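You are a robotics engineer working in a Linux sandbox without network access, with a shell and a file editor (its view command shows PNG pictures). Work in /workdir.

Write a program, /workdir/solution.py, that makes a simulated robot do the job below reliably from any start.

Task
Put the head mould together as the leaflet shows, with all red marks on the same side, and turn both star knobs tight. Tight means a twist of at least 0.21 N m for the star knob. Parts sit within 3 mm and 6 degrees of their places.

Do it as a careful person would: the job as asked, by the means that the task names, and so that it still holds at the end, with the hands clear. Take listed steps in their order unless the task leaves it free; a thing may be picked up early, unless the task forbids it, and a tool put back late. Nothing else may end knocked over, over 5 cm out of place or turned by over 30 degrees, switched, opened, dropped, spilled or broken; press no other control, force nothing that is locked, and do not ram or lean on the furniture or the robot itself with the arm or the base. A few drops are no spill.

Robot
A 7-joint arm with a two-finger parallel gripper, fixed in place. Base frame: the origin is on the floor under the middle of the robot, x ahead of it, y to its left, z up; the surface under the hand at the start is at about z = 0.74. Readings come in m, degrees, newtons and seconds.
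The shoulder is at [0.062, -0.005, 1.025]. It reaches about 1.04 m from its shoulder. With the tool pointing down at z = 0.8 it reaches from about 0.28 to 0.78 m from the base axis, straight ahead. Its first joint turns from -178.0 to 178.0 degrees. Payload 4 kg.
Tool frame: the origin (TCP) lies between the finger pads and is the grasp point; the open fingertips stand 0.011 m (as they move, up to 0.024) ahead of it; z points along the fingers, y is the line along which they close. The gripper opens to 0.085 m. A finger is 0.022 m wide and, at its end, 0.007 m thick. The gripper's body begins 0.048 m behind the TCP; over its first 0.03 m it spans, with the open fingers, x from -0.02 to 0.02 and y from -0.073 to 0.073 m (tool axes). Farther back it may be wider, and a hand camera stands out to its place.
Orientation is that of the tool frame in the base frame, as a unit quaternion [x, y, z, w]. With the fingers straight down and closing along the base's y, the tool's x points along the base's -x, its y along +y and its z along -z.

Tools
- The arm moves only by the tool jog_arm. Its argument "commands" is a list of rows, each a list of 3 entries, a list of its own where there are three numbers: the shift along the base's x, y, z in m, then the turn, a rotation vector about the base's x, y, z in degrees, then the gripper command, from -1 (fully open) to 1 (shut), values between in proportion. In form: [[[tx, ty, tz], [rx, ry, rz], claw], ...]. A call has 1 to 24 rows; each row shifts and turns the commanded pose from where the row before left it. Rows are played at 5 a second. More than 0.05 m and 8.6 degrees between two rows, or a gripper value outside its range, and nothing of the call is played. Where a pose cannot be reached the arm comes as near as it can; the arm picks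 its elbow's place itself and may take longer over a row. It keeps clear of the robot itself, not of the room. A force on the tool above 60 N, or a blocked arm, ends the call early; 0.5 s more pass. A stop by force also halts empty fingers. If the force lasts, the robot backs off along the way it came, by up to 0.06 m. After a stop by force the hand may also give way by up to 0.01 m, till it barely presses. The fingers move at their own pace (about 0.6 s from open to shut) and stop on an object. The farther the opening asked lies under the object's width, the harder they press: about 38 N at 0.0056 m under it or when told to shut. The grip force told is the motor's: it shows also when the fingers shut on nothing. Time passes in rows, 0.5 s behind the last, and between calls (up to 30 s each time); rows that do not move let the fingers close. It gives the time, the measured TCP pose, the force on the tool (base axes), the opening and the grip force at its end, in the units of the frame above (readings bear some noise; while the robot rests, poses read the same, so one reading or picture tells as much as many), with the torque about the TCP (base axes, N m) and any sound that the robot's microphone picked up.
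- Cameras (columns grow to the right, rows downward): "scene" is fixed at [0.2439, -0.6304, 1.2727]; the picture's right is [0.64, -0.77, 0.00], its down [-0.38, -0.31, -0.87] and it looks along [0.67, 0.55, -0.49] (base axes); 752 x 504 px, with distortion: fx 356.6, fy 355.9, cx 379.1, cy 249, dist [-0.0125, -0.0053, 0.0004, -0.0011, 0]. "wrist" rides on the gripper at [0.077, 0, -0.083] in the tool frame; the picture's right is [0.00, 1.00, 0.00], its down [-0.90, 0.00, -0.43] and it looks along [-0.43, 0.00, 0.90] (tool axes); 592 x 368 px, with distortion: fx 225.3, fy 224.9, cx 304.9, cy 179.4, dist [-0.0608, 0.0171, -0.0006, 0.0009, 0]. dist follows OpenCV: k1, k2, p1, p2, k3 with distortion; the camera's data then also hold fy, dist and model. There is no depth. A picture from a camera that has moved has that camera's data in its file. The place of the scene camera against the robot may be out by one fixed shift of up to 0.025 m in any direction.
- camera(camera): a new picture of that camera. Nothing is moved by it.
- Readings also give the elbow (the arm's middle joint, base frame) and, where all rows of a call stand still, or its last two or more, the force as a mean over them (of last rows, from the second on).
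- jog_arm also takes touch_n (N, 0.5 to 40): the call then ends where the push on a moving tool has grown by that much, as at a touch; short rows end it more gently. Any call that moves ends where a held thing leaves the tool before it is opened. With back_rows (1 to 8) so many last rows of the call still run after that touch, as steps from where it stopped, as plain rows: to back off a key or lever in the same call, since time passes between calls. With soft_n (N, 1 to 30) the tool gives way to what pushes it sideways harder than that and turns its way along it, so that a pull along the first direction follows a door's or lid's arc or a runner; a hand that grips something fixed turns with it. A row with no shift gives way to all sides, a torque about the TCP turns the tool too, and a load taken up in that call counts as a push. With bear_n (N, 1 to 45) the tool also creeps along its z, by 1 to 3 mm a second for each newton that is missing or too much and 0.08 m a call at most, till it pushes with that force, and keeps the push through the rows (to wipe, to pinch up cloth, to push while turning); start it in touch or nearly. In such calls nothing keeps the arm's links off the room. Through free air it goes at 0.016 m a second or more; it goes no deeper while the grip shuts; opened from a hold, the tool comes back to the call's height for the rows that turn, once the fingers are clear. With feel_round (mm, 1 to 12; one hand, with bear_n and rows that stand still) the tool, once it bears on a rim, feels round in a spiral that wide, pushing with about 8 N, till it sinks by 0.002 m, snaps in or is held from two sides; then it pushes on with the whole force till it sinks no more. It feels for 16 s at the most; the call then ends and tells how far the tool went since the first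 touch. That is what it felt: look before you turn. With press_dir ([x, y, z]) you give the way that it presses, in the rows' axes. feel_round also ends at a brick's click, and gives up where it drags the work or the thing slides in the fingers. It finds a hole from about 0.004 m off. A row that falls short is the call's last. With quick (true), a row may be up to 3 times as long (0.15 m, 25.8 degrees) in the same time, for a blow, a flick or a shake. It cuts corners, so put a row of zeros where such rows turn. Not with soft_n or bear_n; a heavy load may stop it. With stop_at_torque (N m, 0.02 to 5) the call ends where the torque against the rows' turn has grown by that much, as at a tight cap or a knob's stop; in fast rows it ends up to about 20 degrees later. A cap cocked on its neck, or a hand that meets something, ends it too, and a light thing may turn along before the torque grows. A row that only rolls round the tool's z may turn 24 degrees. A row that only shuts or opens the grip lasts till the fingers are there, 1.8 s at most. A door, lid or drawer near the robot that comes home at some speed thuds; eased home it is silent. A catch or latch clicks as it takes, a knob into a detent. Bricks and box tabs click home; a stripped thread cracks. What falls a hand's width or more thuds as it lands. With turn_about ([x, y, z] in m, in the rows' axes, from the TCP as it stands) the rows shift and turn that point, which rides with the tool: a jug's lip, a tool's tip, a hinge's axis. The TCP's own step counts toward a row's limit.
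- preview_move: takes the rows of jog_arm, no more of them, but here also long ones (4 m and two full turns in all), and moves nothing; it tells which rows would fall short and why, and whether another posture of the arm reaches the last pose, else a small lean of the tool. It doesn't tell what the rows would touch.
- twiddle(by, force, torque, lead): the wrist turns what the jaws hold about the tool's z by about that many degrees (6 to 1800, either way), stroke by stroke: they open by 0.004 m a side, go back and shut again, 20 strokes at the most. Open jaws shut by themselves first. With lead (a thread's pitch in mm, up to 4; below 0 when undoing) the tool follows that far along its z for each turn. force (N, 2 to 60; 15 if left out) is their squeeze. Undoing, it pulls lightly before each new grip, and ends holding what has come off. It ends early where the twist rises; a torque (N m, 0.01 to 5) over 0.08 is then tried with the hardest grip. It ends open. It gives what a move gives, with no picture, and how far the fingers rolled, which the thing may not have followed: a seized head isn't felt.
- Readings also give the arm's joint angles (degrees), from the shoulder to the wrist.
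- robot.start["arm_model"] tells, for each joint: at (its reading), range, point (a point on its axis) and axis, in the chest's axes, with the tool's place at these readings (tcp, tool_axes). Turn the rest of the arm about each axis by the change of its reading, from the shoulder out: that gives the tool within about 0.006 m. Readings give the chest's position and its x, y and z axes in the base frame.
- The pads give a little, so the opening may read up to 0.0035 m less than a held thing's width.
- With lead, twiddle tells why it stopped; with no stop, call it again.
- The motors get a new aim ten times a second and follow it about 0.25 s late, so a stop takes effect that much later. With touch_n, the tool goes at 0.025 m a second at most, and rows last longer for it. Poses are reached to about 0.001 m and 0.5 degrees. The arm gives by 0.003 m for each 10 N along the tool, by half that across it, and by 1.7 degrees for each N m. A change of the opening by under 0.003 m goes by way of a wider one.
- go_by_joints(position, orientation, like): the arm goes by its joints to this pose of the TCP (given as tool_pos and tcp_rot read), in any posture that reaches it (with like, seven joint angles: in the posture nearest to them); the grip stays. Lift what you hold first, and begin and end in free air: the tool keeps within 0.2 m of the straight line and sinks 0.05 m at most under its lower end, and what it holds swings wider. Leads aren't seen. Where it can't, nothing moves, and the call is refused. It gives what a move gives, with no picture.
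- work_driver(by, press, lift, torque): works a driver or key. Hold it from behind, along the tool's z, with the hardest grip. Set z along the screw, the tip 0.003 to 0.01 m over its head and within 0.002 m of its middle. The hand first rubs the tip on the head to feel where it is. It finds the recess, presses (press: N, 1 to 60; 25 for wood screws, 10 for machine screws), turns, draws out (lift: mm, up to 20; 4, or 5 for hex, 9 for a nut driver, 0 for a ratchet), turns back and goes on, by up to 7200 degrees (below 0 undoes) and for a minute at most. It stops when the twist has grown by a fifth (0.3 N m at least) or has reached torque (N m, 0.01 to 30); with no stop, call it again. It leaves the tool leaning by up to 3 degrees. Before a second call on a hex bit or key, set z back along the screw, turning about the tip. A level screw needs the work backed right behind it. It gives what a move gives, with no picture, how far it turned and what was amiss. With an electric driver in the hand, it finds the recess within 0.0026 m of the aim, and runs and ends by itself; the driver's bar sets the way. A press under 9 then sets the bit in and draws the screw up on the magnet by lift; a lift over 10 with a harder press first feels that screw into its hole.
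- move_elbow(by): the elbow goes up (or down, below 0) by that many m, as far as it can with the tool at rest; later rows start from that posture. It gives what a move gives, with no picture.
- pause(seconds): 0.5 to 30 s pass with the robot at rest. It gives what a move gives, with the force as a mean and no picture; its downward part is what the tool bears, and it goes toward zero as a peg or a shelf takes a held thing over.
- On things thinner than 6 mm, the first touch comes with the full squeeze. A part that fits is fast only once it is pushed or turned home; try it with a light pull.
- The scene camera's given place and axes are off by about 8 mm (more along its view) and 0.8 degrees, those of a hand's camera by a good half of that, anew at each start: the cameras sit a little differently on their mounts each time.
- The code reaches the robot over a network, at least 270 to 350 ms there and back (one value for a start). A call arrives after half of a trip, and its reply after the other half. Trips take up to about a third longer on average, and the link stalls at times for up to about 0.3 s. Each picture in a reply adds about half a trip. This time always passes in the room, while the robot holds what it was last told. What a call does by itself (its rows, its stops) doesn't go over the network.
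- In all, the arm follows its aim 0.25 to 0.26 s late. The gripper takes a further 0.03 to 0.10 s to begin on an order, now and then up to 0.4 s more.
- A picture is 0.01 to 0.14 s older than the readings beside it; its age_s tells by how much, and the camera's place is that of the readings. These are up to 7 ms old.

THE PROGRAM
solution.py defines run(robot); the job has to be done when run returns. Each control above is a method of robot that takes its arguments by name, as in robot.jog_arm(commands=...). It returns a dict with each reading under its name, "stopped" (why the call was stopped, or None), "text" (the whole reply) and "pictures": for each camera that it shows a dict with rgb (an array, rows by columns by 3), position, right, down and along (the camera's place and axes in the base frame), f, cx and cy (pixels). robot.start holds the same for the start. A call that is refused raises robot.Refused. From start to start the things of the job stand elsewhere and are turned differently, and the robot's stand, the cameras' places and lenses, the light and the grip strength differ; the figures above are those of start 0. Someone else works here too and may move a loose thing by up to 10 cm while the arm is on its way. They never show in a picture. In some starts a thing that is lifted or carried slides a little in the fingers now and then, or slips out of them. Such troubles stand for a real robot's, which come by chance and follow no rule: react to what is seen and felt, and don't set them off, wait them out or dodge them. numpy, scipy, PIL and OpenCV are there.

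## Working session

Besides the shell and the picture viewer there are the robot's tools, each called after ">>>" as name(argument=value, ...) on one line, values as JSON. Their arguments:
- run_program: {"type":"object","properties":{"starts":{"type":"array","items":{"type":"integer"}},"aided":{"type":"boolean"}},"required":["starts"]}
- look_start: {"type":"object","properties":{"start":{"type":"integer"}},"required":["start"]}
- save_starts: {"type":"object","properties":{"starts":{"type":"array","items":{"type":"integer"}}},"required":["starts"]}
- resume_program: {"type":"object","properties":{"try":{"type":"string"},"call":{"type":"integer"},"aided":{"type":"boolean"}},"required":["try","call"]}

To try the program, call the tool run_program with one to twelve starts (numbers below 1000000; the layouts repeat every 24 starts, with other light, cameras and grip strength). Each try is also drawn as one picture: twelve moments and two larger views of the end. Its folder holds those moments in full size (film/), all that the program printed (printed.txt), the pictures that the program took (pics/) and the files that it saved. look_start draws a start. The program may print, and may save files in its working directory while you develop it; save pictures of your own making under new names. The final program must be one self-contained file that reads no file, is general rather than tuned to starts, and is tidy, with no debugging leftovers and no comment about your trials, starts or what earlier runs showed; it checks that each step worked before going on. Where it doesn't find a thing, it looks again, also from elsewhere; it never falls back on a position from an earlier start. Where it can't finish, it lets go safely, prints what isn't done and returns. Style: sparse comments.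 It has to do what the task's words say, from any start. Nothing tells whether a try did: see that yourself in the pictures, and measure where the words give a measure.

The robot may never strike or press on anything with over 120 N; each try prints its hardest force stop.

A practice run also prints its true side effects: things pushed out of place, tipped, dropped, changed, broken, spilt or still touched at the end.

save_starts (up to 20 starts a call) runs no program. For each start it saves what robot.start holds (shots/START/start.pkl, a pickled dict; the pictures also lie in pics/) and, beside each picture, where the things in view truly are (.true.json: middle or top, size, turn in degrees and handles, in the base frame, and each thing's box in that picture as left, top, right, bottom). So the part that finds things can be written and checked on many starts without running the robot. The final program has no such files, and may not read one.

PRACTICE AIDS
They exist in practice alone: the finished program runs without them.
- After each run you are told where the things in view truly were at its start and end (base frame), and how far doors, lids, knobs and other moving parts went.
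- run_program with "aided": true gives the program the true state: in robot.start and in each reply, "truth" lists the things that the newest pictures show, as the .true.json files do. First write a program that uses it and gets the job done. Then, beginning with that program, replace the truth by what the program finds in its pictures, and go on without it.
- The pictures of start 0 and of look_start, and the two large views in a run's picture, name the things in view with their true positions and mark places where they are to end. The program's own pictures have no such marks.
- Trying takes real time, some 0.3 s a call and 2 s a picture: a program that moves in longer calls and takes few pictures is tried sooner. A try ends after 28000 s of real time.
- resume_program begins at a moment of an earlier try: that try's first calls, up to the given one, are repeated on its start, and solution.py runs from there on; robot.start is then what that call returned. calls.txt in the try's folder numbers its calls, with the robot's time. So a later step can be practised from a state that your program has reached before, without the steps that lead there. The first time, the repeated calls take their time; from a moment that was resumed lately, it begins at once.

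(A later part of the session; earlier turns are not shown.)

```bash
cd /workdir/dev; cat src/c_vision.py src/d_bench.py
```

```text
# ---------------------------------------------------------------- seeing

MOUNT_SLACK = (5, 5, 10, 0.7, 0.7, 0.7)


def tip_reach(gap):
    """How far the fingertips stand ahead of the TCP."""
    return 11 + 0.925 * (np.sqrt(57.1 ** 2 - (gap / 2 - 5) ** 2) - 43.05)


def finger_pieces(gap):
    """The fingers and their links as convex pieces in the tool frame, each between two rectangles."""
    tip, h = tip_reach(gap), gap / 2
    pieces = [((11, h, h + 7.5, tip), (11, h, h + 9, tip - 8)),
              ((11, h, h + 11, tip - 8), (11, h, h + 14, tip - 38)),
              ((20, h + 1, h + 15, tip - 38), (20, 6, 22, -82)),
              ((15, h + 8, h + 20, tip - 38), (15, h + 8, h + 35, tip - 46)),
              ((15, h + 8, h + 35, tip - 46), (17, 20, 73, -85))]
    return [np.array([(x * half, side * y, z) for half, inner, outer, z in piece
                      for x in (-1, 1) for y in (inner, outer)]) for piece in pieces for side in (-1, 1)]


def sample(image, pixels, mode=cv2.INTER_LINEAR):
    return cv2.remap(image, pixels.astype(np.float32), None, mode)


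def ramp(x, zero, one):
    return np.clip((x - zero) / (one - zero), 0, 1)


class View:
    """An undistorted wrist picture. `mount` is the shared correction of the camera's given pose."""

    def __init__(self, picture, tool, gap, mount):
        self.K = np.array([[picture['f'], 0, picture['cx']], [0, picture['fy'], picture['cy']], [0, 0, 1]])
        axes = np.array([picture['right'], picture['down'], picture['along']]).T
        self.given = frame(np.array(picture['position']) * 1000, Rotation.from_matrix(axes))
        self.mount, self.tool, self.gap = mount, tool, gap
        rgb = np.asarray(picture['rgb'], np.float32)
        maps = cv2.initUndistortRectifyMap(self.K, np.array(picture['dist']), None, self.K,
                                           rgb.shape[1::-1], cv2.CV_32FC1)
        rgb = cv2.remap(rgb, *maps, cv2.INTER_CUBIC, borderMode=cv2.BORDER_REPLICATE)
        self.image = cv2.GaussianBlur(rgb.clip(0, 255), (0, 0), 0.6)
        self.prepare()

    def prepare(self):
        self.clear = self.clear_of_hand()
        self.colours = self.classify()
        self.field = self.edge_field()

    @property
    def T(self):
        return self.given @ self.mount

    @property
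    def eye(self):
        return self.T[:3, 3]

    def project(self, points):
        P = (self.K @ inv(self.T)[:3]).astype(points.dtype)
        q = points.reshape(-1, 3) @ P[:, :3].T + P[:, 3]
        return (q[:, :2] / q[:, 2:].clip(1)).reshape(*points.shape[:-1], 2)

    def shows(self, points):
        x, y = np.rint(self.project(points)).astype(int).T
        rows, columns = self.clear.shape
        return self.clear[y.clip(0, rows - 1), x.clip(0, columns - 1)] > 0

    def clear_of_hand(self):
        clear = np.zeros(self.image.shape[:2], np.uint8)
        clear[4:-4, 4:-4] = 1
        for piece in finger_pieces(self.gap) + [corners((-38, -42, -85), (38, 42, -65))]:
            pixels = np.rint(self.project(apply(self.tool, piece))).astype(np.int32)
            cv2.fillConvexPoly(clear, cv2.convexHull(pixels), 0)
        return cv2.erode(clear, np.ones((3, 3), np.uint8))

    def classify(self):
        logs = np.log(self.image + 6)
        u, v, light = logs[..., 0] - logs[..., 1], logs[..., 2] - logs[..., 1], logs.mean(2)
        green = (u < -0.11) & (v < -0.07) & (self.clear > 0)
        if not green.any():
            return np.zeros((*u.shape, 7), np.float16)
        u, v, light = (c - np.median(c[green]) for c in (u, v, light))
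        grey = ramp(np.hypot(u - 0.2, v - 0.18), 0.22, 0.12)
        return np.dstack([grey * ramp(light, -0.7, -0.3),
                          grey,
                          grey * ramp(light, 0.2, -0.2),
                          ramp(u, 0.3, 0.5) * ramp(v, -0.2, -0.05),
                          ramp(u - v, 0.15, 0.35) * ramp(v, 0.05, -0.1),
                          ramp(np.hypot(u, v), 0.17, 0.09),
                          ramp(v - u, 0.2, 0.35)]).astype(np.float16)

    def edge_field(self):
        """Edge direction as a doubled angle, of length near 1 on any clear edge."""
        gx = cv2.Sobel(self.image, cv2.CV_32F, 1, 0, scale=1 / 8)
        gy = cv2.Sobel(self.image, cv2.CV_32F, 0, 1, scale=1 / 8)
        xx, xy, yy = (cv2.GaussianBlur((a * b).sum(2) * self.clear, (0, 0), 0.7)
                      for a, b in ((gx, gx), (gx, gy), (gy, gy)))
        strength = xx + yy + 14
        return np.dstack([(yy - xx) / strength, -2 * xy / strength, np.ones_like(xx)]) * self.clear[..., None]

    def agreement(self, points, tangents):
        pixels = self.project(points)
        along = self.project(points + tangents) - pixels
        x, y = along[..., 0], along[..., 1]
        found = sample(self.field, pixels)
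        value = (found[..., 0] * (x * x - y * y) + found[..., 1] * 2 * x * y) / (x * x + y * y + 1e-6)
        return value.clip(0), found[..., 2]

    def colour_at(self, points, colours):
        pixels = np.rint(self.project(points)).astype(int)
        rows, columns = self.clear.shape
        y, x = pixels[..., 1].clip(0, rows - 1), pixels[..., 0].clip(0, columns - 1)
        shown = np.float32(self.clear[y, x])
        return self.colours[y, x, colours.astype(int)] * shown, shown

    def outline(self, thing, others=()):
        """Edge points, their tangents, spots and their colours that this view should show."""
        T, eye = thing.T, self.eye
        edges, spots = thing.kind.shape.seen_from(apply(inv(T), eye), T[2, :3])
        points = apply(T, np.vstack([edges[:, :3], spots[:, :3]]))
        shown = self.shows(points)
        for other in others:
            if other is not thing:
                shown &= ~other.hides(points, eye)
        n = len(edges)
        return (points[:n][shown[:n]], edges[shown[:n], 3:] @ T[:3, :3].T,
                points[n:][shown[n:]], spots[shown[n:], 6])

    def without(self, things):
        """This view, blind to the edges that these things account for."""
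        mask = np.ones_like(self.clear)
        for thing in things:
            points, tangents, _, _ = self.outline(thing, things)
            half = tangents * thing.kind.shape.spacing / 2
            strokes = self.project(np.stack([points - half, points + half], axis=1))
            cv2.polylines(mask, list(np.int32(np.rint(strokes))), False, 0, 2)
        view = copy.copy(self)
        view.field = self.field * mask[..., None]
        return view

    def edge_offsets(self, points, tangents, reach):
        """Normals of the projected edges, and how far along them the picture's edges lie."""
        pixels = self.project(points)
        along = unit(self.project(points + 0.1 * tangents) - pixels)
        normals = along[:, ::-1] * (-1, 1)
        steps = np.arange(-reach - 1, reach + 1.01, 0.25)
        lines = pixels[:, None] + steps[:, None] * normals[:, None]
        profile = sum(sample(self.image, lines + k * along[:, None], cv2.INTER_CUBIC) for k in (-1, 0, 1)) / 3
        slope = norm(profile[:, 4:] - profile[:, :-4], axis=2)
        before, here, after, steps = slope[:, :-2], slope[:, 1:-1], slope[:, 2:], steps[3:-3]
        peaks = (here >= before) & (here > after) & (here > 4)
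        peaks &= sample(self.clear, lines[:, 3:-3], cv2.INTER_NEAREST) > 0
        best = (peaks * np.sqrt(here) * np.exp(-(steps / reach) ** 2)).argmax(1)
        a, b, c = (x[np.arange(len(best)), best] for x in (before, here, after))
        return normals, steps[best] + 0.125 * (a - c) / np.minimum(a - 2 * b + c, -1e-6), peaks.any(1)


def judge(thing, views, others=()):
    """Scores from 0 to 1 how well the edges bear the thing out.

    The full score also asks for the right colours and for edges in every direction, which a mere line lacks.
    """
    sums = np.zeros(6)
    for view in views:
        points, tangents, spots, colours = view.outline(thing, others)
        if len(points) > 5:
            (edge,), (shown,) = view.agreement(points[None], tangents[None])
            normals, offsets, found = view.edge_offsets(points, tangents, 1.5)
            edge = edge * found * ramp(abs(offsets), 1.5, 0.5)
            rarity = 1 / (((normals @ normals.T) ** 8).mean(1) + 0.1)
            facing = (normals @ COMPASS[:, :2].T) ** 4
            weakest = (edge @ facing / (shown @ facing + 1)).min() * shown.sum()
            colour, _ = view.colour_at(spots, colours)
            tally = np.array([edge @ rarity / rarity.mean(), weakest, shown.sum(), colour.sum(), len(spots), 1])
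            sums += tally * (250 / norm(view.eye - thing.centre)) ** 2
    matched, weakest, edge_count, coloured, spot_count, view_count = sums
    thing.edges = matched / (edge_count + 10)
    thing.score = np.sqrt(matched * weakest) / (edge_count + 10) * (coloured + 0.5) / (spot_count + 0.6)
    thing.weight = thing.kind.shape.spacing * edge_count / (view_count + 1e-6)
    return thing


def best_twin(thing, views, others):
    twins = (judge(Thing(thing.kind, thing.T @ twin), views, others) for twin in thing.kind.twins)
    return max(twins, key=lambda twin: twin.evidence)


def refine(thing, views, slack, others=(), reaches=(4, 2.5, 1.5, 1.5), axes=np.eye(3), mount=None, riders=()):
    """Pulls the edges of the thing, and of the `riders` that are fixed to it, onto those in the views.

    `slack` is the expected error along and about `axes`. A given `mount` is fitted too, in place.
    """
    group = [Thing(member.kind, member.T) for member in (thing, *riders)]
    thing, others = group[0], [*others, *group]
    slack = np.r_[slack, MOUNT_SLACK if mount is not None else ()]
    stiffness, total = np.diag(1 / slack ** 2), np.zeros(len(slack))
    for reach in reaches:
        rows, errors, centre = [], [], thing.centre
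        for view, member in itertools.product(views, group):
            points, tangents, _, _ = view.outline(member, others)
            if len(points) < 6:
                continue
            normals, offsets, found = view.edge_offsets(points, tangents, reach)
            local = apply(inv(view.T), points)
            pull = normals * np.diag(view.K)[:2] / local[:, 2:]
            pull = np.c_[pull, -(pull * local[:, :2]).sum(1) / local[:, 2]]
            push = pull @ view.T[:3, :3].T
            row = np.c_[push @ axes, np.radians(np.cross(points - centre, push)) @ axes,
                        -pull, -np.radians(np.cross(local, pull))]
            rows.append(row[found, :len(slack)])
            errors.append(offsets[found])
        if not rows:
            break
        J, error, step = np.vstack(rows), np.concatenate(errors), np.zeros(len(slack))
        for _ in range(10):
            weighted = J.T / (1 + ((error - J @ step) / max(0.4, reach / 4)) ** 2)
            step = np.linalg.solve(weighted @ J + stiffness, weighted @ error - stiffness @ total)
        total += step
        turn = Rotation.from_rotvec(axes @ step[3:6], degrees=True)
        for member in group:
            member.T = frame(centre + axes @ step[:3], turn) @ moved(member.T, -centre)
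        if mount is not None:
            mount[:] = mount @ frame(step[6:9], Rotation.from_rotvec(step[9:], degrees=True))
    return judge(thing, views, others)


def reconcile(thing, sightings, mount):
    """Fits the thing and the `mount`, in place, to where each view by itself shows the thing."""
    points, start = thing.kind.points[::20], thing.T
    seen = np.ravel([view.project(apply(same_way_round(fit.T, start), points)) for view, fit in sightings])

    def errors(x):
        mount[:], thing.T = pose(x[:3], *x[3:6]), start @ pose(x[6:9], x[9])
        pixels = np.ravel([view.project(apply(thing.T, points)) for view, _ in sightings])
        return np.r_[x[:6] / MOUNT_SLACK, pixels - seen]

    errors(least_squares(errors, np.zeros(10), loss='soft_l1').x)


@functools.cache
def outlines(kind):
    """A kind's edges and spots about its centre as seen from all sides, by zenith and azimuth."""
    edges, spots = [], []
    for zenith, azimuth in itertools.product(range(4, 184, 8), ROUND):
        towards = pose(yaw=azimuth, pitch=zenith)[:3, 2]
        e, s = kind.shape.seen_from(kind.centre + 320 * towards, towards)
        s = s if len(s) else kind.shape.spots
        for table, rows, count in ((edges, e, 48), (spots, s, 12)):
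            rows = rows[np.linspace(0, len(rows) - 1, count).round().astype(int)]
            table.append(np.c_[rows[:, :3] - kind.centre, rows[:, 3:]])
    return np.float32(edges), np.float32(spots)


def rough_scores(kind, turns, places, views, others):
    """Scores many poses at once, given as rotation matrices and places of the centre."""
    edges, spots = outlines(kind)

    def colour(view, side, R, at):
        value, shown = view.colour_at(spots[side, :, :3] @ R + at, spots[side, :, 6])
        telling = ((spots[side, :, 3:6] @ R)[..., 2] > 0.6) | (spots[side, :, 6] >= DARK)
        return value * telling + 0.003, shown * telling

    def edge(view, side, R, at):
        points = edges[side, :, :3] @ R + at
        value, shown = view.agreement(points, edges[side, :, 3:] @ R)
        promising = value.sum(1) > 0.3 * shown.sum(1)
        for other in others:
            shown[promising] *= ~other.hides(points[promising].reshape(-1, 3), view.eye).reshape(-1, shown.shape[1])
        return value * (shown > 0), shown

    result = np.ones(len(places))
    for measure, doubt in ((colour, 0.05), (edge, 10)):
        total, count = np.zeros(len(places)), np.full(len(places), float(doubt))
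        for view in views:
            index = np.flatnonzero((result > 0.45) & view.shows(places))
            if len(index):
                ray = np.einsum('nij,ni->nj', turns[index], view.eye - places[index])
                side = np.degrees(np.arccos(unit(ray)[:, 2])) // 8 * 24 + np.rint(heading(ray.T) / 15) % 24
                value, shown = measure(view, side.astype(int), turns[index].transpose(0, 2, 1), places[index, None])
                weight = (250 / norm(ray, axis=1)) ** 2
                total[index] += weight * value.sum(1)
                count[index] += weight * shown.sum(1)
        result *= (total / count).clip(0, 1)
    return result


def search(kind, options, views, count, others=()):
    """The best few of the options, each a rotation matrix with places of the centre."""
    turns = np.repeat(np.float32([R for R, _ in options]), [len(places) for _, places in options], axis=0)
    places = np.float32(np.vstack([places for _, places in options]))
    scores, found = np.zeros(len(places)), []
    for i in range(0, len(places), 4000):
        scores[i:i + 4000] = rough_scores(kind, turns[i:i + 4000], places[i:i + 4000], views, others)
    while len(found) < count and scores.max(initial=0) > 0.2:
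        i = scores.argmax()
        found.append(Thing(kind, frame(places[i], Rotation.from_matrix(turns[i])) @ pose(-kind.centre)))
        found[-1].score = scores[i]
        scores[norm(places - places[i], axis=1) < 12] = 0
    return found


def resting_on(kind, rest, places):
    """Options for `search`: the kind in that resting pose on each of the places."""
    centres = places + apply(rest, kind.centre)
    return [(R, centres) for R in kind.headings(rest)]
# ---------------------------------------------------------------- the bench

CELL, CELLS = 2.0, 720
CHECKERED = np.indices((CELLS, CELLS)).sum(0) % 2 == 0
FLAT = (20, 20, 0.3, 0.01, 0.01, 20)
FREE = (10, 10, 6, 10, 10, 15)


def least_score(kind):
    return 0.38 if kind.size[0] > 40 else 0.22


def disc(radius):
    size = 2 * round(radius / CELL) + 1
    return cv2.getStructuringElement(cv2.MORPH_ELLIPSE, (size, size))


def depth_inside(mask):
    return CELL * cv2.distanceTransform(mask.astype(np.uint8), cv2.DIST_L2, 5)


class Bench:
    """Maps of the bench from above, put together from many views."""

    def __init__(self, views, base):
        self.views, self.level = views, base.T[2, 3]
        self.origin = base.T[:2, 3] - CELL * CELLS / 2
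        self.weights = [self.steep_part(view) for view in views]
        self.busy = [1 - view.colours[..., [TABLE, MAT]].max(2) for view in views]
        self.map_trays()
        self.clutter = np.zeros_like(self.relief)
        self.covered = self.share(self.busy, 9, unseen=1)
        self.girth = depth_inside(cv2.morphologyEx(np.uint8(self.covered > 0.4), cv2.MORPH_CLOSE, disc(8)))
        self.bulky = cv2.morphologyEx(np.uint8(self.covered > 0.8), cv2.MORPH_OPEN, disc(60)) > 0

    def cells(self, points):
        index = np.rint((np.asarray(points)[..., :2] - self.origin) / CELL).astype(int).clip(0, CELLS - 1)
        return index[..., 1], index[..., 0]

    def places(self, mask, heights):
        return np.c_[self.origin + CELL * np.c_[columns, rows], self.level + heights[mask]]

    def footprint(self, points):
        mask = np.zeros((CELLS, CELLS), np.uint8)
        cv2.fillConvexPoly(mask, cv2.convexHull(np.int32(np.c_[self.cells(points)[::-1]])), 1)
        return mask

    @staticmethod
    def steep_part(view):
        rows, columns = np.indices(view.clear.shape)
        rays = unit(np.dstack([columns, rows, np.ones_like(rows)]) @ (view.T[:3, :3] @ inv(view.K)).T)
        return view.clear * (rays[..., 2] < -0.55)

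    def share(self, images, height, unseen=0.0):
        """Mean of the images over the views, on a level plane."""
        plane = np.array([[CELL, 0, self.origin[0]], [0, CELL, self.origin[1]], [0, 0, self.level + height], [0, 0, 1]])
        sums = np.zeros((CELLS, CELLS, 2), np.float32)
        for view, image, weight in zip(self.views, images, self.weights):
            layers = np.dstack([np.float32(image) * weight, weight])
            sums += cv2.warpPerspective(layers, view.K @ inv(view.T)[:3] @ plane, (CELLS, CELLS),
                                        flags=cv2.INTER_LINEAR | cv2.WARP_INVERSE_MAP)
        return (sums[..., 0] + unseen * 1e-3) / (sums[..., 1] + 1e-3)

    def map_trays(self):
        blue = self.share([view.colours[..., MAT] for view in self.views], 4) > 0.4
        blue = cv2.morphologyEx(np.uint8(blue), cv2.MORPH_OPEN, disc(2))
        count, labels, stats, _ = cv2.connectedComponentsWithStats(cv2.morphologyEx(blue, cv2.MORPH_CLOSE, disc(10)))
        floors = np.zeros((CELLS, CELLS), np.uint8)
        for i in range(1, count):
            if stats[i, cv2.CC_STAT_AREA] * CELL ** 2 > 8000:
                box = cv2.boxPoints(cv2.minAreaRect(np.argwhere(labels == i)[:, ::-1].astype(np.int32)))
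                cv2.fillConvexPoly(floors, np.int32(np.rint(box)), 1)
        outside = depth_inside(cv2.morphologyEx(floors, cv2.MORPH_OPEN, disc(14)) == 0)
        self.trays = outside < 16
        self.floor = np.float32(4 * (outside < 8))
        self.relief = np.float32(self.trays * (4 + 12 * ramp(outside, 3, 11)))

    def hides(self, points, eye):
        hidden = np.zeros(len(points), bool)
        for height in (9, 12, 15.5):
            part = (self.level + height - points[:, 2]) / (eye[2] - points[:, 2])
            hidden |= (part > 0) & (self.relief[self.cells(points + part[:, None] * (eye - points))] > height)
        return hidden

    def heights(self, things):
        heights = np.maximum(self.relief, self.clutter)
        for thing in things:
            for solid in thing.kind.shape.solids():
                points = apply(thing.T, solid)
                heights = np.maximum(heights, self.footprint(points) * np.float32(points[:, 2].max() - self.level))
        return heights

    def level_candidates(self, kind, rests, known):
        """Poses in which the kind may rest on the table or in a tray."""
        free = sum(self.footprint(thing.points) for thing in known) == 0
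        for rest in rests:
            narrowest = np.ptp(apply(rest, kind.points), axis=0)[:2].min()
            zone = free & ~self.bulky & (self.girth > max(0, narrowest / 2 - 11)) & (CHECKERED | (narrowest < 22))
            slack = FLAT if tilt(rest) < 1 else (20, 20, 1, 2, 2, 20)
            for guess in search(kind, resting_on(kind, rest, self.places(zone, self.floor)), self.views, 10, [self]):
                thing = refine(guess, self.views, slack, [self], reaches=(3, 2, 1.5))
                if free[self.footprint(thing.points) > 0].mean() > 0.7:
                    yield best_twin(thing, self.views, [self])

    def perched_candidates(self, kind, near, views, known):
        """Poses in which the kind may lie on other things, or lean on them, near a point."""
        heights = self.heights(known)
        solid, close = cv2.erode(heights, disc(2)).ravel(), cv2.dilate(heights, disc(2)).ravel()
        circle = self.footprint(near + 130 * COMPASS) > 0
        zone = circle & (self.girth > 0) & (CHECKERED | (kind.size[0] < 22))
        cells, places = np.flatnonzero(zone), self.places(zone, 0 * heights)

        def supported(R):
            skin = np.float32(kind.skin @ R.T)
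            under = cells + (np.rint(skin[:, :2] / CELL).astype(int) @ (1, CELLS))[:, None]
            lift = (solid[under] - skin[:, 2:]).max(0)
            touching = np.float32(close[under] - skin[:, 2:] > lift - 1 - kind.size.max() ** 0.5 / 4)
            stable = (np.float32(COMPASS[::2] @ skin.T > -2) @ touching).all(0)
            return R, places[stable] + np.outer(lift[stable], (0, 0, 1))

        def fit(guess):
            thing = refine(guess, views, FREE, [self] + known, reaches=(5, 3.5, 2.5, 1.5, 1.5))
            body = apply(thing.T, kind.centre + np.vstack([kind.skin, kind.skin / 4]))
            sunk = solid.reshape(heights.shape)[self.cells(body)] + self.level > body[:, 2] + 3
            thing.score *= ramp(sunk.mean(), 0.25, 0.07)
            return thing

        guesses = [guess for attitude in kind.attitudes()
                   for guess in search(kind, [supported(R) for R in kind.headings(attitude)], views, 4)]
        best = sorted(map(fit, sorted(guesses, key=lambda guess: guess.score)[-50:]), key=lambda thing: thing.evidence)
        for thing in best[-3:]:
            for nudge in np.random.default_rng(0).normal(0, (2, 2, 2, 6, 6, 6), (20, 6)):
                guess = Thing(kind, thing.T @ pose(kind.centre + nudge[:3], *nudge[3:]) @ pose(-kind.centre))
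                thing = max(thing, fit(guess), key=lambda thing: thing.evidence)
            yield best_twin(thing, views, [self] + known)

    def choose(self, wanted, candidates):
        """The best candidates of the wanted kinds that do not overlap."""
        wanted, found, free = list(wanted), [], np.ones((CELLS, CELLS), bool)
        for thing in sorted(candidates, key=lambda thing: -thing.evidence):
            area = self.footprint(thing.points) > 0
            if thing.kind in wanted and thing.score > least_score(thing.kind) and free[area].mean() > 0.7:
                wanted.remove(thing.kind)
                found.append(thing)
                free &= ~area
        return found

    def map_clutter(self, known):
        """Heights of whatever is neither a tray nor a known thing. What was not seen counts too."""
        explained = np.uint8(sum(self.footprint(thing.points) for thing in known) > 0)
        explained = cv2.dilate(explained, disc(10)) | cv2.dilate(np.uint8(self.trays), disc(6))
        standing = cv2.morphologyEx(np.uint8((self.covered > 0.75) & (explained == 0)), cv2.MORPH_OPEN, disc(4)) > 0
        slope, heights = 20 + 3 * depth_inside(standing), np.zeros(standing.shape, np.float32)
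        for height in (25, 40, 60, 100, 160, 280):
            heights[standing] = height
            standing &= self.share(self.busy, height, unseen=1) > 0.75
        self.clutter = np.minimum(heights, slope)
```

```bash
cp /workdir/solution.py /workdir/dev/final_v3.py
```

```text
(no output)
```

>>> run_program(starts=[1011,1012,1013,1014,1015,1016])

```text
start 1011: the program ran to its end; ended at 1455 s after 608 calls; force stops 0; side effects: none; picture: runs/037_start1011/film.png
truly, at the start (base frame, m): mould base middle [0.523, -0.066, 0.785], turned 100.0 degrees; core pin middle [0.619, -0.021, 0.756], turned 14.0 degrees; lower mould block middle [0.58, 0.299, 0.76], turned -108.0 degrees; upper mould block middle [0.565, 0.4, 0.752], turned 20.0 degrees; core pin middle [0.665, -0.403, 0.756], turned 100.0 degrees; lower mould block middle [0.566, 0.216, 0.76], turned -92.0 degrees; upper mould block middle [0.505, 0.082, 0.752], turned -155.0 degrees; clamp plate middle [0.69, -0.068, 0.745], turned -102.0 degrees; sprue bush middle [0.756, -0.376, 0.763], turned -105.0 degrees; star knob middle [0.557, -0.309, 0.754], turned -54.0 degrees; star knob middle [0.354, -0.174, 0.75], turned -77.0 degrees; pin tray middle [0.612, -0.298, 0.748], turned -90.0 degrees
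truly, at the end (base frame, m): mould base middle [0.523, -0.066, 0.785], turned 100.0 degrees; lower mould block middle [0.529, -0.099, 0.774], turned 100.0 degrees; upper mould block middle [0.517, -0.033, 0.796], turned 99.0 degrees; lower mould block middle [0.518, -0.033, 0.774], turned 99.0 degrees; upper mould block middle [0.529, -0.099, 0.796], turned 100.0 degrees; clamp plate middle [0.523, -0.066, 0.813], turned -80.0 degrees; sprue bush middle [0.522, -0.066, 0.805], turned -158.0 degrees; star knob middle [0.511, 0.006, 0.828], turned 75.0 degrees; star knob middle [0.536, -0.138, 0.828], turned 9.0 degrees; pin tray middle [0.612, -0.297, 0.748], turned -89.0 degrees; drilled block middle [0.75, -0.21, 0.75], turned -90.0 degrees; leaflet middle [0.899, -0.044, 0.873], turned -95.0 degrees; block tray middle [0.612, 0.251, 0.748], turned -99.0 degrees
Setback: the star knob is not where it was.
The mould is together and tight.

start 1012: the program ran to its end; ended at 1186 s after 497 calls; force stops 0; side effects: none; picture: runs/037_start1012/film.png
truly, at the start (base frame, m): mould base middle [0.443, 0.002, 0.785], turned 162.0 degrees; core pin middle [0.586, -0.069, 0.756], turned -124.0 degrees; lower mould block middle [0.533, 0.255, 0.76], turned -86.0 degrees; upper mould block middle [0.76, 0.152, 0.752], turned 48.0 degrees; core pin middle [0.472, -0.418, 0.756], turned 157.0 degrees; lower mould block middle [0.551, 0.173, 0.76], turned -70.0 degrees; upper mould block middle [0.756, -0.145, 0.752], turned 98.0 degrees; clamp plate middle [0.665, -0.024, 0.745], turned -73.0 degrees; sprue bush middle [0.447, -0.158, 0.763], turned -61.0 degrees; star knob middle [0.604, -0.23, 0.754], turned -172.0 degrees; star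 knob middle [0.761, -0.298, 0.75], turned -178.0 degrees; pin tray middle [0.597, -0.286, 0.748], turned -84.0 degrees
truly, at the end (base frame, m): mould base middle [0.443, 0.002, 0.785], turned 162.0 degrees; lower mould block middle [0.412, 0.012, 0.774], turned 162.0 degrees; upper mould block middle [0.475, -0.009, 0.796], turned 162.0 degrees; lower mould block middle [0.475, -0.009, 0.774], turned 162.0 degrees; upper mould block middle [0.412, 0.012, 0.796], turned 162.0 degrees; clamp plate middle [0.443, 0.001, 0.813], turned -18.0 degrees; sprue bush middle [0.443, 0.001, 0.805], turned 156.0 degrees; star knob middle [0.513, -0.021, 0.828], turned -66.0 degrees; star knob middle [0.374, 0.025, 0.828], turned 77.0 degrees; block tray middle [0.581, 0.222, 0.748], turned -78.0 degrees; pin tray middle [0.597, -0.286, 0.748], turned -84.0 degrees; drilled block middle [0.75, -0.21, 0.75], turned -90.0 degrees; leaflet middle [0.912, -0.034, 0.873], turned -90.0 degrees
The mould is together and tight.

start 1013: the program ran to its end; ended at 1340 s after 567 calls; force stops 0; side effects: none; picture: runs/037_start1013/film.png
truly, at the start (base frame, m): mould base middle [0.513, 0.01, 0.785], turned -103.0 degrees; core pin middle [0.814, -0.27, 0.756], turned 50.0 degrees; lower mould block middle [0.451, 0.292, 0.76], turned -98.0 degrees; upper mould block middle [0.537, 0.235, 0.756], turned -29.0 degrees; core pin middle [0.691, -0.335, 0.76], turned 149.0 degrees; lower mould block middle [0.451, 0.208, 0.76], turned -82.0 degrees; upper mould block middle [0.702, 0.202, 0.752], turned 108.0 degrees; clamp plate middle [0.699, 0.025, 0.745], turned -110.0 degrees; sprue bush middle [0.626, -0.129, 0.763], turned 69.0 degrees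; star knob middle [0.759, -0.107, 0.75], turned 1.0 degrees; star knob middle [0.466, -0.146, 0.75], turned 42.0 degrees; block tray middle [0.491, 0.25, 0.748], turned -90.0 degrees
truly, at the end (base frame, m): mould base middle [0.513, 0.01, 0.785], turned -103.0 degrees; lower mould block middle [0.519, 0.042, 0.774], turned -103.0 degrees; upper mould block middle [0.519, 0.042, 0.796], turned -103.0 degrees; lower mould block middle [0.505, -0.022, 0.774], turned -103.0 degrees; upper mould block middle [0.505, -0.022, 0.796], turned -102.0 degrees; clamp plate middle [0.513, 0.01, 0.813], turned 77.0 degrees; sprue bush middle [0.513, 0.01, 0.805], turned -121.0 degrees; star knob middle [0.497, -0.061, 0.828], turned 14.0 degrees; star knob middle [0.528, 0.081, 0.828], turned 43.0 degrees; pin tray middle [0.622, -0.277, 0.748], turned -90.0 degrees; drilled block middle [0.75, -0.16, 0.75], turned -90.0 degrees; block tray middle [0.491, 0.25, 0.748], turned -90.0 degrees; leaflet middle [0.919, 0.0, 0.873], turned -90.0 degrees
Setback: the star knob is not where it was.
The mould is together and tight.

start 1014: the program ran to its end; ended at 1224 s after 524 calls; force stops 0; side effects: none; picture: runs/037_start1014/film.png
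truly, at the start (base frame, m): mould base middle [0.535, 0.084, 0.785], turned -142.0 degrees; core pin middle [0.738, -0.026, 0.756], turned 93.0 degrees; lower mould block middle [0.521, 0.38, 0.76], turned -88.0 degrees; upper mould block middle [0.816, 0.181, 0.752], turned -109.0 degrees; core pin middle [0.836, 0.033, 0.756], turned 115.0 degrees; lower mould block middle [0.535, 0.297, 0.76], turned -72.0 degrees; upper mould block middle [0.634, 0.328, 0.756], turned -81.0 degrees; clamp plate middle [0.731, 0.113, 0.745], turned -99.0 degrees; sprue bush middle [0.672, -0.024, 0.763], turned 21.0 degrees; star knob middle [0.451, -0.044, 0.75], turned -138.0 degrees; star knob middle [0.565, -0.045, 0.75], turned 40.0 degrees; pin tray middle [0.66, -0.2, 0.748], turned -90.0 degrees; drilled block middle [0.8, -0.11, 0.75], turned -90.0 degrees
truly, at the end (base frame, m): mould base middle [0.535, 0.084, 0.785], turned -142.0 degrees; lower mould block middle [0.509, 0.064, 0.774], turned -142.0 degrees; upper mould block middle [0.509, 0.064, 0.796], turned -142.0 degrees; lower mould block middle [0.561, 0.104, 0.774], turned -142.0 degrees; upper mould block middle [0.561, 0.104, 0.796], turned -142.0 degrees; clamp plate middle [0.535, 0.084, 0.813], turned -142.0 degrees; sprue bush middle [0.535, 0.085, 0.805], turned -45.0 degrees; star knob middle [0.592, 0.129, 0.828], turned 21.0 degrees; star knob middle [0.477, 0.039, 0.828], turned 29.0 degrees; block tray middle [0.567, 0.345, 0.748], turned -80.0 degrees; drilled block middle [0.8, -0.11, 0.75], turned -90.0 degrees; pin tray middle [0.66, -0.2, 0.748], turned -90.0 degrees; leaflet middle [0.969, 0.05, 0.873], turned -90.0 degrees
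The mould is together and tight.

start 1015: the program ran to its end; ended at 1335 s after 554 calls; force stops 0; side effects: none; picture: runs/037_start1015/film.png
truly, at the start (base frame, m): mould base middle [0.459, -0.041, 0.785], turned 163.0 degrees; core pin middle [0.745, -0.11, 0.756], turned 170.0 degrees; lower mould block middle [0.441, 0.243, 0.76], turned -65.0 degrees; upper mould block middle [0.472, 0.375, 0.752], turned -39.0 degrees; core pin middle [0.49, -0.289, 0.756], turned -91.0 degrees; lower mould block middle [0.487, 0.172, 0.76], turned -49.0 degrees; upper mould block middle [0.758, 0.024, 0.752], turned 24.0 degrees; clamp plate middle [0.671, -0.021, 0.745], turned -83.0 degrees; sprue bush middle [0.594, -0.063, 0.763], turned -18.0 degrees; star knob middle [0.564, -0.15, 0.75], turned 85.0 degrees; star knob middle [0.629, -0.48, 0.75], turned 98.0 degrees; pin tray middle [0.61, -0.3, 0.748], turned -90.0 degrees; drilled block middle [0.75, -0.21, 0.75], turned -90.0 degrees; block tray middle [0.498, 0.229, 0.748], turned -57.0 degrees; leaflet middle [0.919, -0.05, 0.873], turned -90.0 degrees
truly, at the end (base frame, m): mould base middle [0.459, -0.042, 0.785], turned 163.0 degrees; lower mould block middle [0.427, -0.032, 0.774], turned 163.0 degrees; upper mould block middle [0.49, -0.051, 0.796], turned 163.0 degrees; lower mould block middle [0.49, -0.051, 0.774], turned 163.0 degrees; upper mould block middle [0.427, -0.032, 0.796], turned 163.0 degrees; clamp plate middle [0.459, -0.041, 0.813], turned -17.0 degrees; sprue bush middle [0.459, -0.041, 0.805], turned -36.0 degrees; star knob middle [0.528, -0.063, 0.828], turned -176.0 degrees; star knob middle [0.389, -0.02, 0.828], turned 0.0 degrees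; block tray middle [0.498, 0.229, 0.748], turned -57.0 degrees; pin tray middle [0.61, -0.3, 0.748], turned -90.0 degrees; drilled block middle [0.75, -0.21, 0.75], turned -90.0 degrees
Setback: the clamp plate is not where it was.
The mould is together and tight.

start 1016: the program ran to its end; ended at 1250 s after 513 calls; force stops 0; side effects: none; picture: runs/037_start1016/film.png
truly, at the start (base frame, m): mould base middle [0.491, 0.048, 0.785], turned -159.0 degrees; core pin middle [0.631, 0.154, 0.756], turned 85.0 degrees; lower mould block middle [0.58, 0.347, 0.76], turned -98.0 degrees; upper mould block middle [0.354, 0.256, 0.752], turned 155.0 degrees; core pin middle [0.575, -0.07, 0.756], turned -75.0 degrees; lower mould block middle [0.399, 0.164, 0.756], turned -1.0 degrees; upper mould block middle [0.766, 0.254, 0.752], turned 56.0 degrees; clamp plate middle [0.665, 0.038, 0.745], turned -85.0 degrees; sprue bush middle [0.779, 0.043, 0.763], turned 180.0 degrees; star knob middle [0.797, -0.226, 0.75], turned -164.0 degrees; star knob middle [0.636, -0.342, 0.75], turned 94.0 degrees; pin tray middle [0.61, -0.2, 0.748], turned -90.0 degrees
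truly, at the end (base frame, m): mould base middle [0.49, 0.048, 0.785], turned -159.0 degrees; lower mould block middle [0.522, 0.06, 0.774], turned -159.0 degrees; upper mould block middle [0.522, 0.059, 0.796], turned -159.0 degrees; lower mould block middle [0.459, 0.036, 0.774], turned -160.0 degrees; upper mould block middle [0.459, 0.036, 0.796], turned -160.0 degrees; clamp plate middle [0.491, 0.048, 0.813], turned 21.0 degrees; sprue bush middle [0.491, 0.048, 0.805], turned -55.0 degrees; star knob middle [0.422, 0.023, 0.828], turned 125.0 degrees; star knob middle [0.559, 0.074, 0.828], turned -161.0 degrees; block tray middle [0.62, 0.305, 0.748], turned -90.0 degrees; drilled block middle [0.75, -0.11, 0.75], turned -90.0 degrees; pin tray middle [0.61, -0.2, 0.748], turned -90.0 degrees; leaflet middle [0.919, 0.05, 0.873], turned -90.0 degrees
The mould is together and tight.
```

>>> run_program(starts=[1017,1018,1019,1020,1021,1022])

```text
start 1017: the program ran to its end; ended at 1236 s after 504 calls; force stops 0; side effects: none; picture: runs/038_start1017/film.png
truly, at the start (base frame, m): mould base middle [0.541, 0.053, 0.785], turned 162.0 degrees; core pin middle [0.614, -0.08, 0.756], turned -16.0 degrees; lower mould block middle [0.462, 0.194, 0.756], turned -102.0 degrees; upper mould block middle [0.754, 0.179, 0.752], turned -61.0 degrees; core pin middle [0.773, 0.008, 0.756], turned -120.0 degrees; lower mould block middle [0.577, 0.297, 0.76], turned -82.0 degrees; upper mould block middle [0.594, 0.393, 0.756], turned -34.0 degrees; clamp plate middle [0.691, 0.022, 0.745], turned -96.0 degrees; sprue bush middle [0.455, -0.084, 0.763], turned -75.0 degrees; star knob middle [0.485, -0.188, 0.754], turned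 112.0 degrees; star knob middle [0.505, -0.278, 0.754], turned -154.0 degrees; pin tray middle [0.553, -0.232, 0.748], turned -75.0 degrees
truly, at the end (base frame, m): mould base middle [0.541, 0.053, 0.785], turned 162.0 degrees; lower mould block middle [0.573, 0.043, 0.774], turned 162.0 degrees; upper mould block middle [0.51, 0.063, 0.796], turned 162.0 degrees; lower mould block middle [0.51, 0.063, 0.774], turned 162.0 degrees; upper mould block middle [0.573, 0.043, 0.796], turned 162.0 degrees; clamp plate middle [0.542, 0.053, 0.813], turned -18.0 degrees; sprue bush middle [0.542, 0.053, 0.805], turned 99.0 degrees; star knob middle [0.472, 0.076, 0.828], turned -126.0 degrees; star knob middle [0.611, 0.031, 0.828], turned 164.0 degrees; block tray middle [0.617, 0.34, 0.748], turned -90.0 degrees; pin tray middle [0.553, -0.232, 0.748], turned -75.0 degrees; drilled block middle [0.75, -0.11, 0.75], turned -90.0 degrees; leaflet middle [0.91, 0.091, 0.873], turned -91.0 degrees
The mould is together and tight.

start 1018: the program ran to its end; ended at 1671 s after 711 calls; force stops 0; side effects: none; picture: runs/038_start1018/film.png
truly, at the start (base frame, m): mould base middle [0.507, 0.059, 0.785], turned 16.0 degrees; core pin middle [0.732, -0.059, 0.756], turned 66.0 degrees; lower mould block middle [0.58, 0.297, 0.76], turned -98.0 degrees; upper mould block middle [0.756, 0.302, 0.752], turned 178.0 degrees; core pin middle [0.542, -0.077, 0.756], turned -60.0 degrees; lower mould block middle [0.58, 0.213, 0.76], turned -82.0 degrees; upper mould block middle [0.407, 0.172, 0.752], turned 96.0 degrees; clamp plate middle [0.672, 0.024, 0.745], turned -85.0 degrees; sprue bush middle [0.734, 0.008, 0.763], turned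 8.0 degrees; star knob middle [0.688, -0.123, 0.75], turned 5.0 degrees; star knob middle [0.78, -0.304, 0.75], turned 143.0 degrees; block tray middle [0.62, 0.255, 0.748], turned -90.0 degrees
truly, at the end (base frame, m): mould base middle [0.507, 0.059, 0.785], turned 16.0 degrees; lower mould block middle [0.538, 0.068, 0.774], turned 16.0 degrees; upper mould block middle [0.538, 0.069, 0.796], turned 16.0 degrees; lower mould block middle [0.475, 0.05, 0.774], turned 17.0 degrees; upper mould block middle [0.476, 0.05, 0.796], turned 17.0 degrees; clamp plate middle [0.507, 0.059, 0.813], turned 16.0 degrees; sprue bush middle [0.508, 0.059, 0.805], turned 73.0 degrees; star knob middle [0.437, 0.038, 0.828], turned -1.0 degrees; star knob middle [0.577, 0.079, 0.828], turned -99.0 degrees; block tray middle [0.62, 0.255, 0.748], turned -90.0 degrees; pin tray middle [0.61, -0.251, 0.748], turned -90.0 degrees; drilled block middle [0.75, -0.16, 0.75], turned -90.0 degrees
Setback: the upper block slipped out of the fingers.
Setback: the star knob slipped out of the fingers.
Setback: something on the bench has moved.
The mould is together and tight.

start 1019: the program ran to its end; ended at 1708 s after 726 calls; force stops 0; side effects: none; picture: runs/038_start1019/film.png
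truly, at the start (base frame, m): mould base middle [0.383, -0.51, 0.785], turned 49.0 degrees; core pin middle [0.299, -0.819, 0.756], turned -139.0 degrees; lower mould block middle [0.637, -0.356, 0.76], turned -152.0 degrees; upper mould block middle [0.389, -0.259, 0.752], turned -83.0 degrees; core pin middle [0.123, -0.552, 0.756], turned 93.0 degrees; lower mould block middle [0.569, -0.406, 0.76], turned -136.0 degrees; upper mould block middle [0.516, -0.627, 0.752], turned 143.0 degrees; clamp plate middle [0.425, -0.607, 0.745], turned -135.0 degrees; sprue bush middle [0.256, -0.567, 0.763], turned 147.0 degrees; star knob middle [0.378, -0.369, 0.75], turned -17.0 degrees; star knob middle [0.046, -0.599, 0.75], turned -169.0 degrees
truly, at the end (base frame, m): mould base middle [0.383, -0.51, 0.785], turned 49.0 degrees; lower mould block middle [0.404, -0.485, 0.774], turned 48.0 degrees; upper mould block middle [0.361, -0.535, 0.796], turned 48.0 degrees; lower mould block middle [0.361, -0.535, 0.774], turned 48.0 degrees; upper mould block middle [0.404, -0.486, 0.796], turned 48.0 degrees; clamp plate middle [0.507, -0.646, 0.745], turned -140.0 degrees; sprue bush middle [0.256, -0.567, 0.763], turned 147.0 degrees; star knob middle [0.378, -0.369, 0.75], turned -17.0 degrees; star knob middle [0.046, -0.599, 0.75], turned -169.0 degrees; pin tray middle [0.219, -0.714, 0.748], turned -135.0 degrees
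Setback: the core pin slipped out of the fingers.
Setback: the hand could not rise.
Setback: the fingers did not close on the clamp plate.
Setback: the fingers had no room round the clamp plate.
Setback: the fingers had no room round the clamp plate.
Setback: the fingers had no room round the clamp plate.
Setback: the fingers had no room round the clamp plate.
Setback: the fingers had no room round the clamp plate.
Setback: the fingers had no room round the clamp plate.
Setback: the fingers had no room round the clamp plate.
Setback: the fingers had no room round the clamp plate.
Setback: the fingers had no room round the clamp plate.
Not done: 1 x clamp plate not fitted, 1 x sprue bush not fitted, 2 x star knob not fitted, star knobs not tight.

start 1020: the program ran to its end; ended at 1259 s after 513 calls; force stops 0; side effects: none; picture: runs/038_start1020/film.png
truly, at the start (base frame, m): mould base middle [0.428, 0.08, 0.785], turned 68.0 degrees; core pin middle [0.895, -0.246, 0.756], turned -135.0 degrees; lower mould block middle [0.63, 0.297, 0.76], turned -98.0 degrees; upper mould block middle [0.791, 0.053, 0.752], turned 124.0 degrees; core pin middle [0.537, -0.296, 0.756], turned 138.0 degrees; lower mould block middle [0.63, 0.213, 0.76], turned -82.0 degrees; upper mould block middle [0.489, 0.235, 0.752], turned 27.0 degrees; clamp plate middle [0.656, -0.012, 0.745], turned -92.0 degrees; sprue bush middle [0.5, -0.196, 0.763], turned 5.0 degrees; star knob middle [0.557, -0.067, 0.75], turned -163.0 degrees; star knob middle [0.769, -0.299, 0.75], turned 64.0 degrees; block tray middle [0.67, 0.255, 0.748], turned -90.0 degrees
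truly, at the end (base frame, m): mould base middle [0.427, 0.081, 0.785], turned 68.0 degrees; lower mould block middle [0.439, 0.111, 0.774], turned 68.0 degrees; lower mould block middle [0.415, 0.05, 0.774], turned 68.0 degrees; clamp plate middle [0.427, 0.08, 0.813], turned 68.0 degrees; sprue bush middle [0.428, 0.081, 0.805], turned -164.0 degrees; star knob middle [0.4, 0.013, 0.828], turned -84.0 degrees; star knob middle [0.455, 0.148, 0.828], turned -44.0 degrees; block tray middle [0.67, 0.255, 0.748], turned -90.0 degrees; pin tray middle [0.66, -0.25, 0.748], turned -90.0 degrees
The mould is together and tight.

start 1021: the program ran to its end; ended at 1185 s after 462 calls; force stops 0; side effects: none; picture: runs/038_start1021/film.png
truly, at the start (base frame, m): mould base middle [0.62, 0.063, 0.785], turned -94.0 degrees; core pin middle [0.508, -0.121, 0.756], turned -125.0 degrees; lower mould block middle [0.601, 0.333, 0.76], turned -96.0 degrees; upper mould block middle [0.695, 0.26, 0.756], turned -52.0 degrees; core pin middle [0.591, -0.228, 0.76], turned 37.0 degrees; lower mould block middle [0.604, 0.249, 0.76], turned -80.0 degrees; upper mould block middle [0.621, 0.465, 0.752], turned -149.0 degrees; clamp plate middle [0.717, 0.054, 0.745], turned -91.0 degrees; sprue bush middle [0.784, 0.094, 0.763], turned -33.0 degrees; star knob middle [0.478, 0.116, 0.75], turned -67.0 degrees; star knob middle [0.635, -0.066, 0.75], turned -172.0 degrees; block tray middle [0.642, 0.292, 0.748], turned -88.0 degrees
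truly, at the end (base frame, m): mould base middle [0.62, 0.063, 0.785], turned -94.0 degrees; lower mould block middle [0.618, 0.03, 0.774], turned -94.0 degrees; upper mould block middle [0.618, 0.03, 0.796], turned -94.0 degrees; lower mould block middle [0.623, 0.096, 0.774], turned -94.0 degrees; upper mould block middle [0.623, 0.096, 0.796], turned -94.0 degrees; clamp plate middle [0.62, 0.063, 0.813], turned 86.0 degrees; sprue bush middle [0.62, 0.064, 0.805], turned 75.0 degrees; star knob middle [0.625, 0.136, 0.828], turned -66.0 degrees; star knob middle [0.615, -0.01, 0.828], turned -104.0 degrees; block tray middle [0.642, 0.292, 0.748], turned -88.0 degrees; drilled block middle [0.8, -0.11, 0.75], turned -90.0 degrees; leaflet middle [0.969, 0.05, 0.873], turned -90.0 degrees; pin tray middle [0.66, -0.2, 0.748], turned -90.0 degrees
The mould is together and tight.

start 1022: the program ran to its end; ended at 1418 s after 575 calls; force stops 0; side effects: none; picture: runs/038_start1022/film.png
truly, at the start (base frame, m): mould base middle [0.581, 0.069, 0.785], turned -88.0 degrees; core pin middle [0.488, 0.069, 0.756], turned -12.0 degrees; lower mould block middle [0.59, 0.3, 0.76], turned 79.0 degrees; upper mould block middle [0.771, 0.245, 0.752], turned -93.0 degrees; core pin middle [0.625, -0.083, 0.756], turned 60.0 degrees; lower mould block middle [0.754, 0.03, 0.756], turned 163.0 degrees; upper mould block middle [0.684, 0.344, 0.756], turned 93.0 degrees; clamp plate middle [0.675, 0.068, 0.745], turned -93.0 degrees; sprue bush middle [0.736, -0.17, 0.763], turned -76.0 degrees; star knob middle [0.564, -0.326, 0.754], turned 142.0 degrees; star knob middle [0.582, -0.193, 0.754], turned 79.0 degrees
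truly, at the end (base frame, m): mould base middle [0.58, 0.07, 0.785], turned -88.0 degrees; lower mould block middle [0.579, 0.102, 0.774], turned -88.0 degrees; upper mould block middle [0.581, 0.036, 0.796], turned -88.0 degrees; lower mould block middle [0.581, 0.037, 0.774], turned -88.0 degrees; upper mould block middle [0.578, 0.102, 0.796], turned -88.0 degrees; clamp plate middle [0.58, 0.07, 0.813], turned 92.0 degrees; sprue bush middle [0.58, 0.07, 0.805], turned 36.0 degrees; star knob middle [0.583, -0.003, 0.828], turned -161.0 degrees; star knob middle [0.577, 0.142, 0.828], turned -116.0 degrees; block tray middle [0.621, 0.305, 0.748], turned -87.0 degrees; drilled block middle [0.75, -0.11, 0.75], turned -90.0 degrees; leaflet middle [0.911, 0.045, 0.873], turned -89.0 degrees; pin tray middle [0.566, -0.254, 0.748], turned -82.0 degrees
Setback: the fingers did not close on the star knob.
The mould is together and tight.
```

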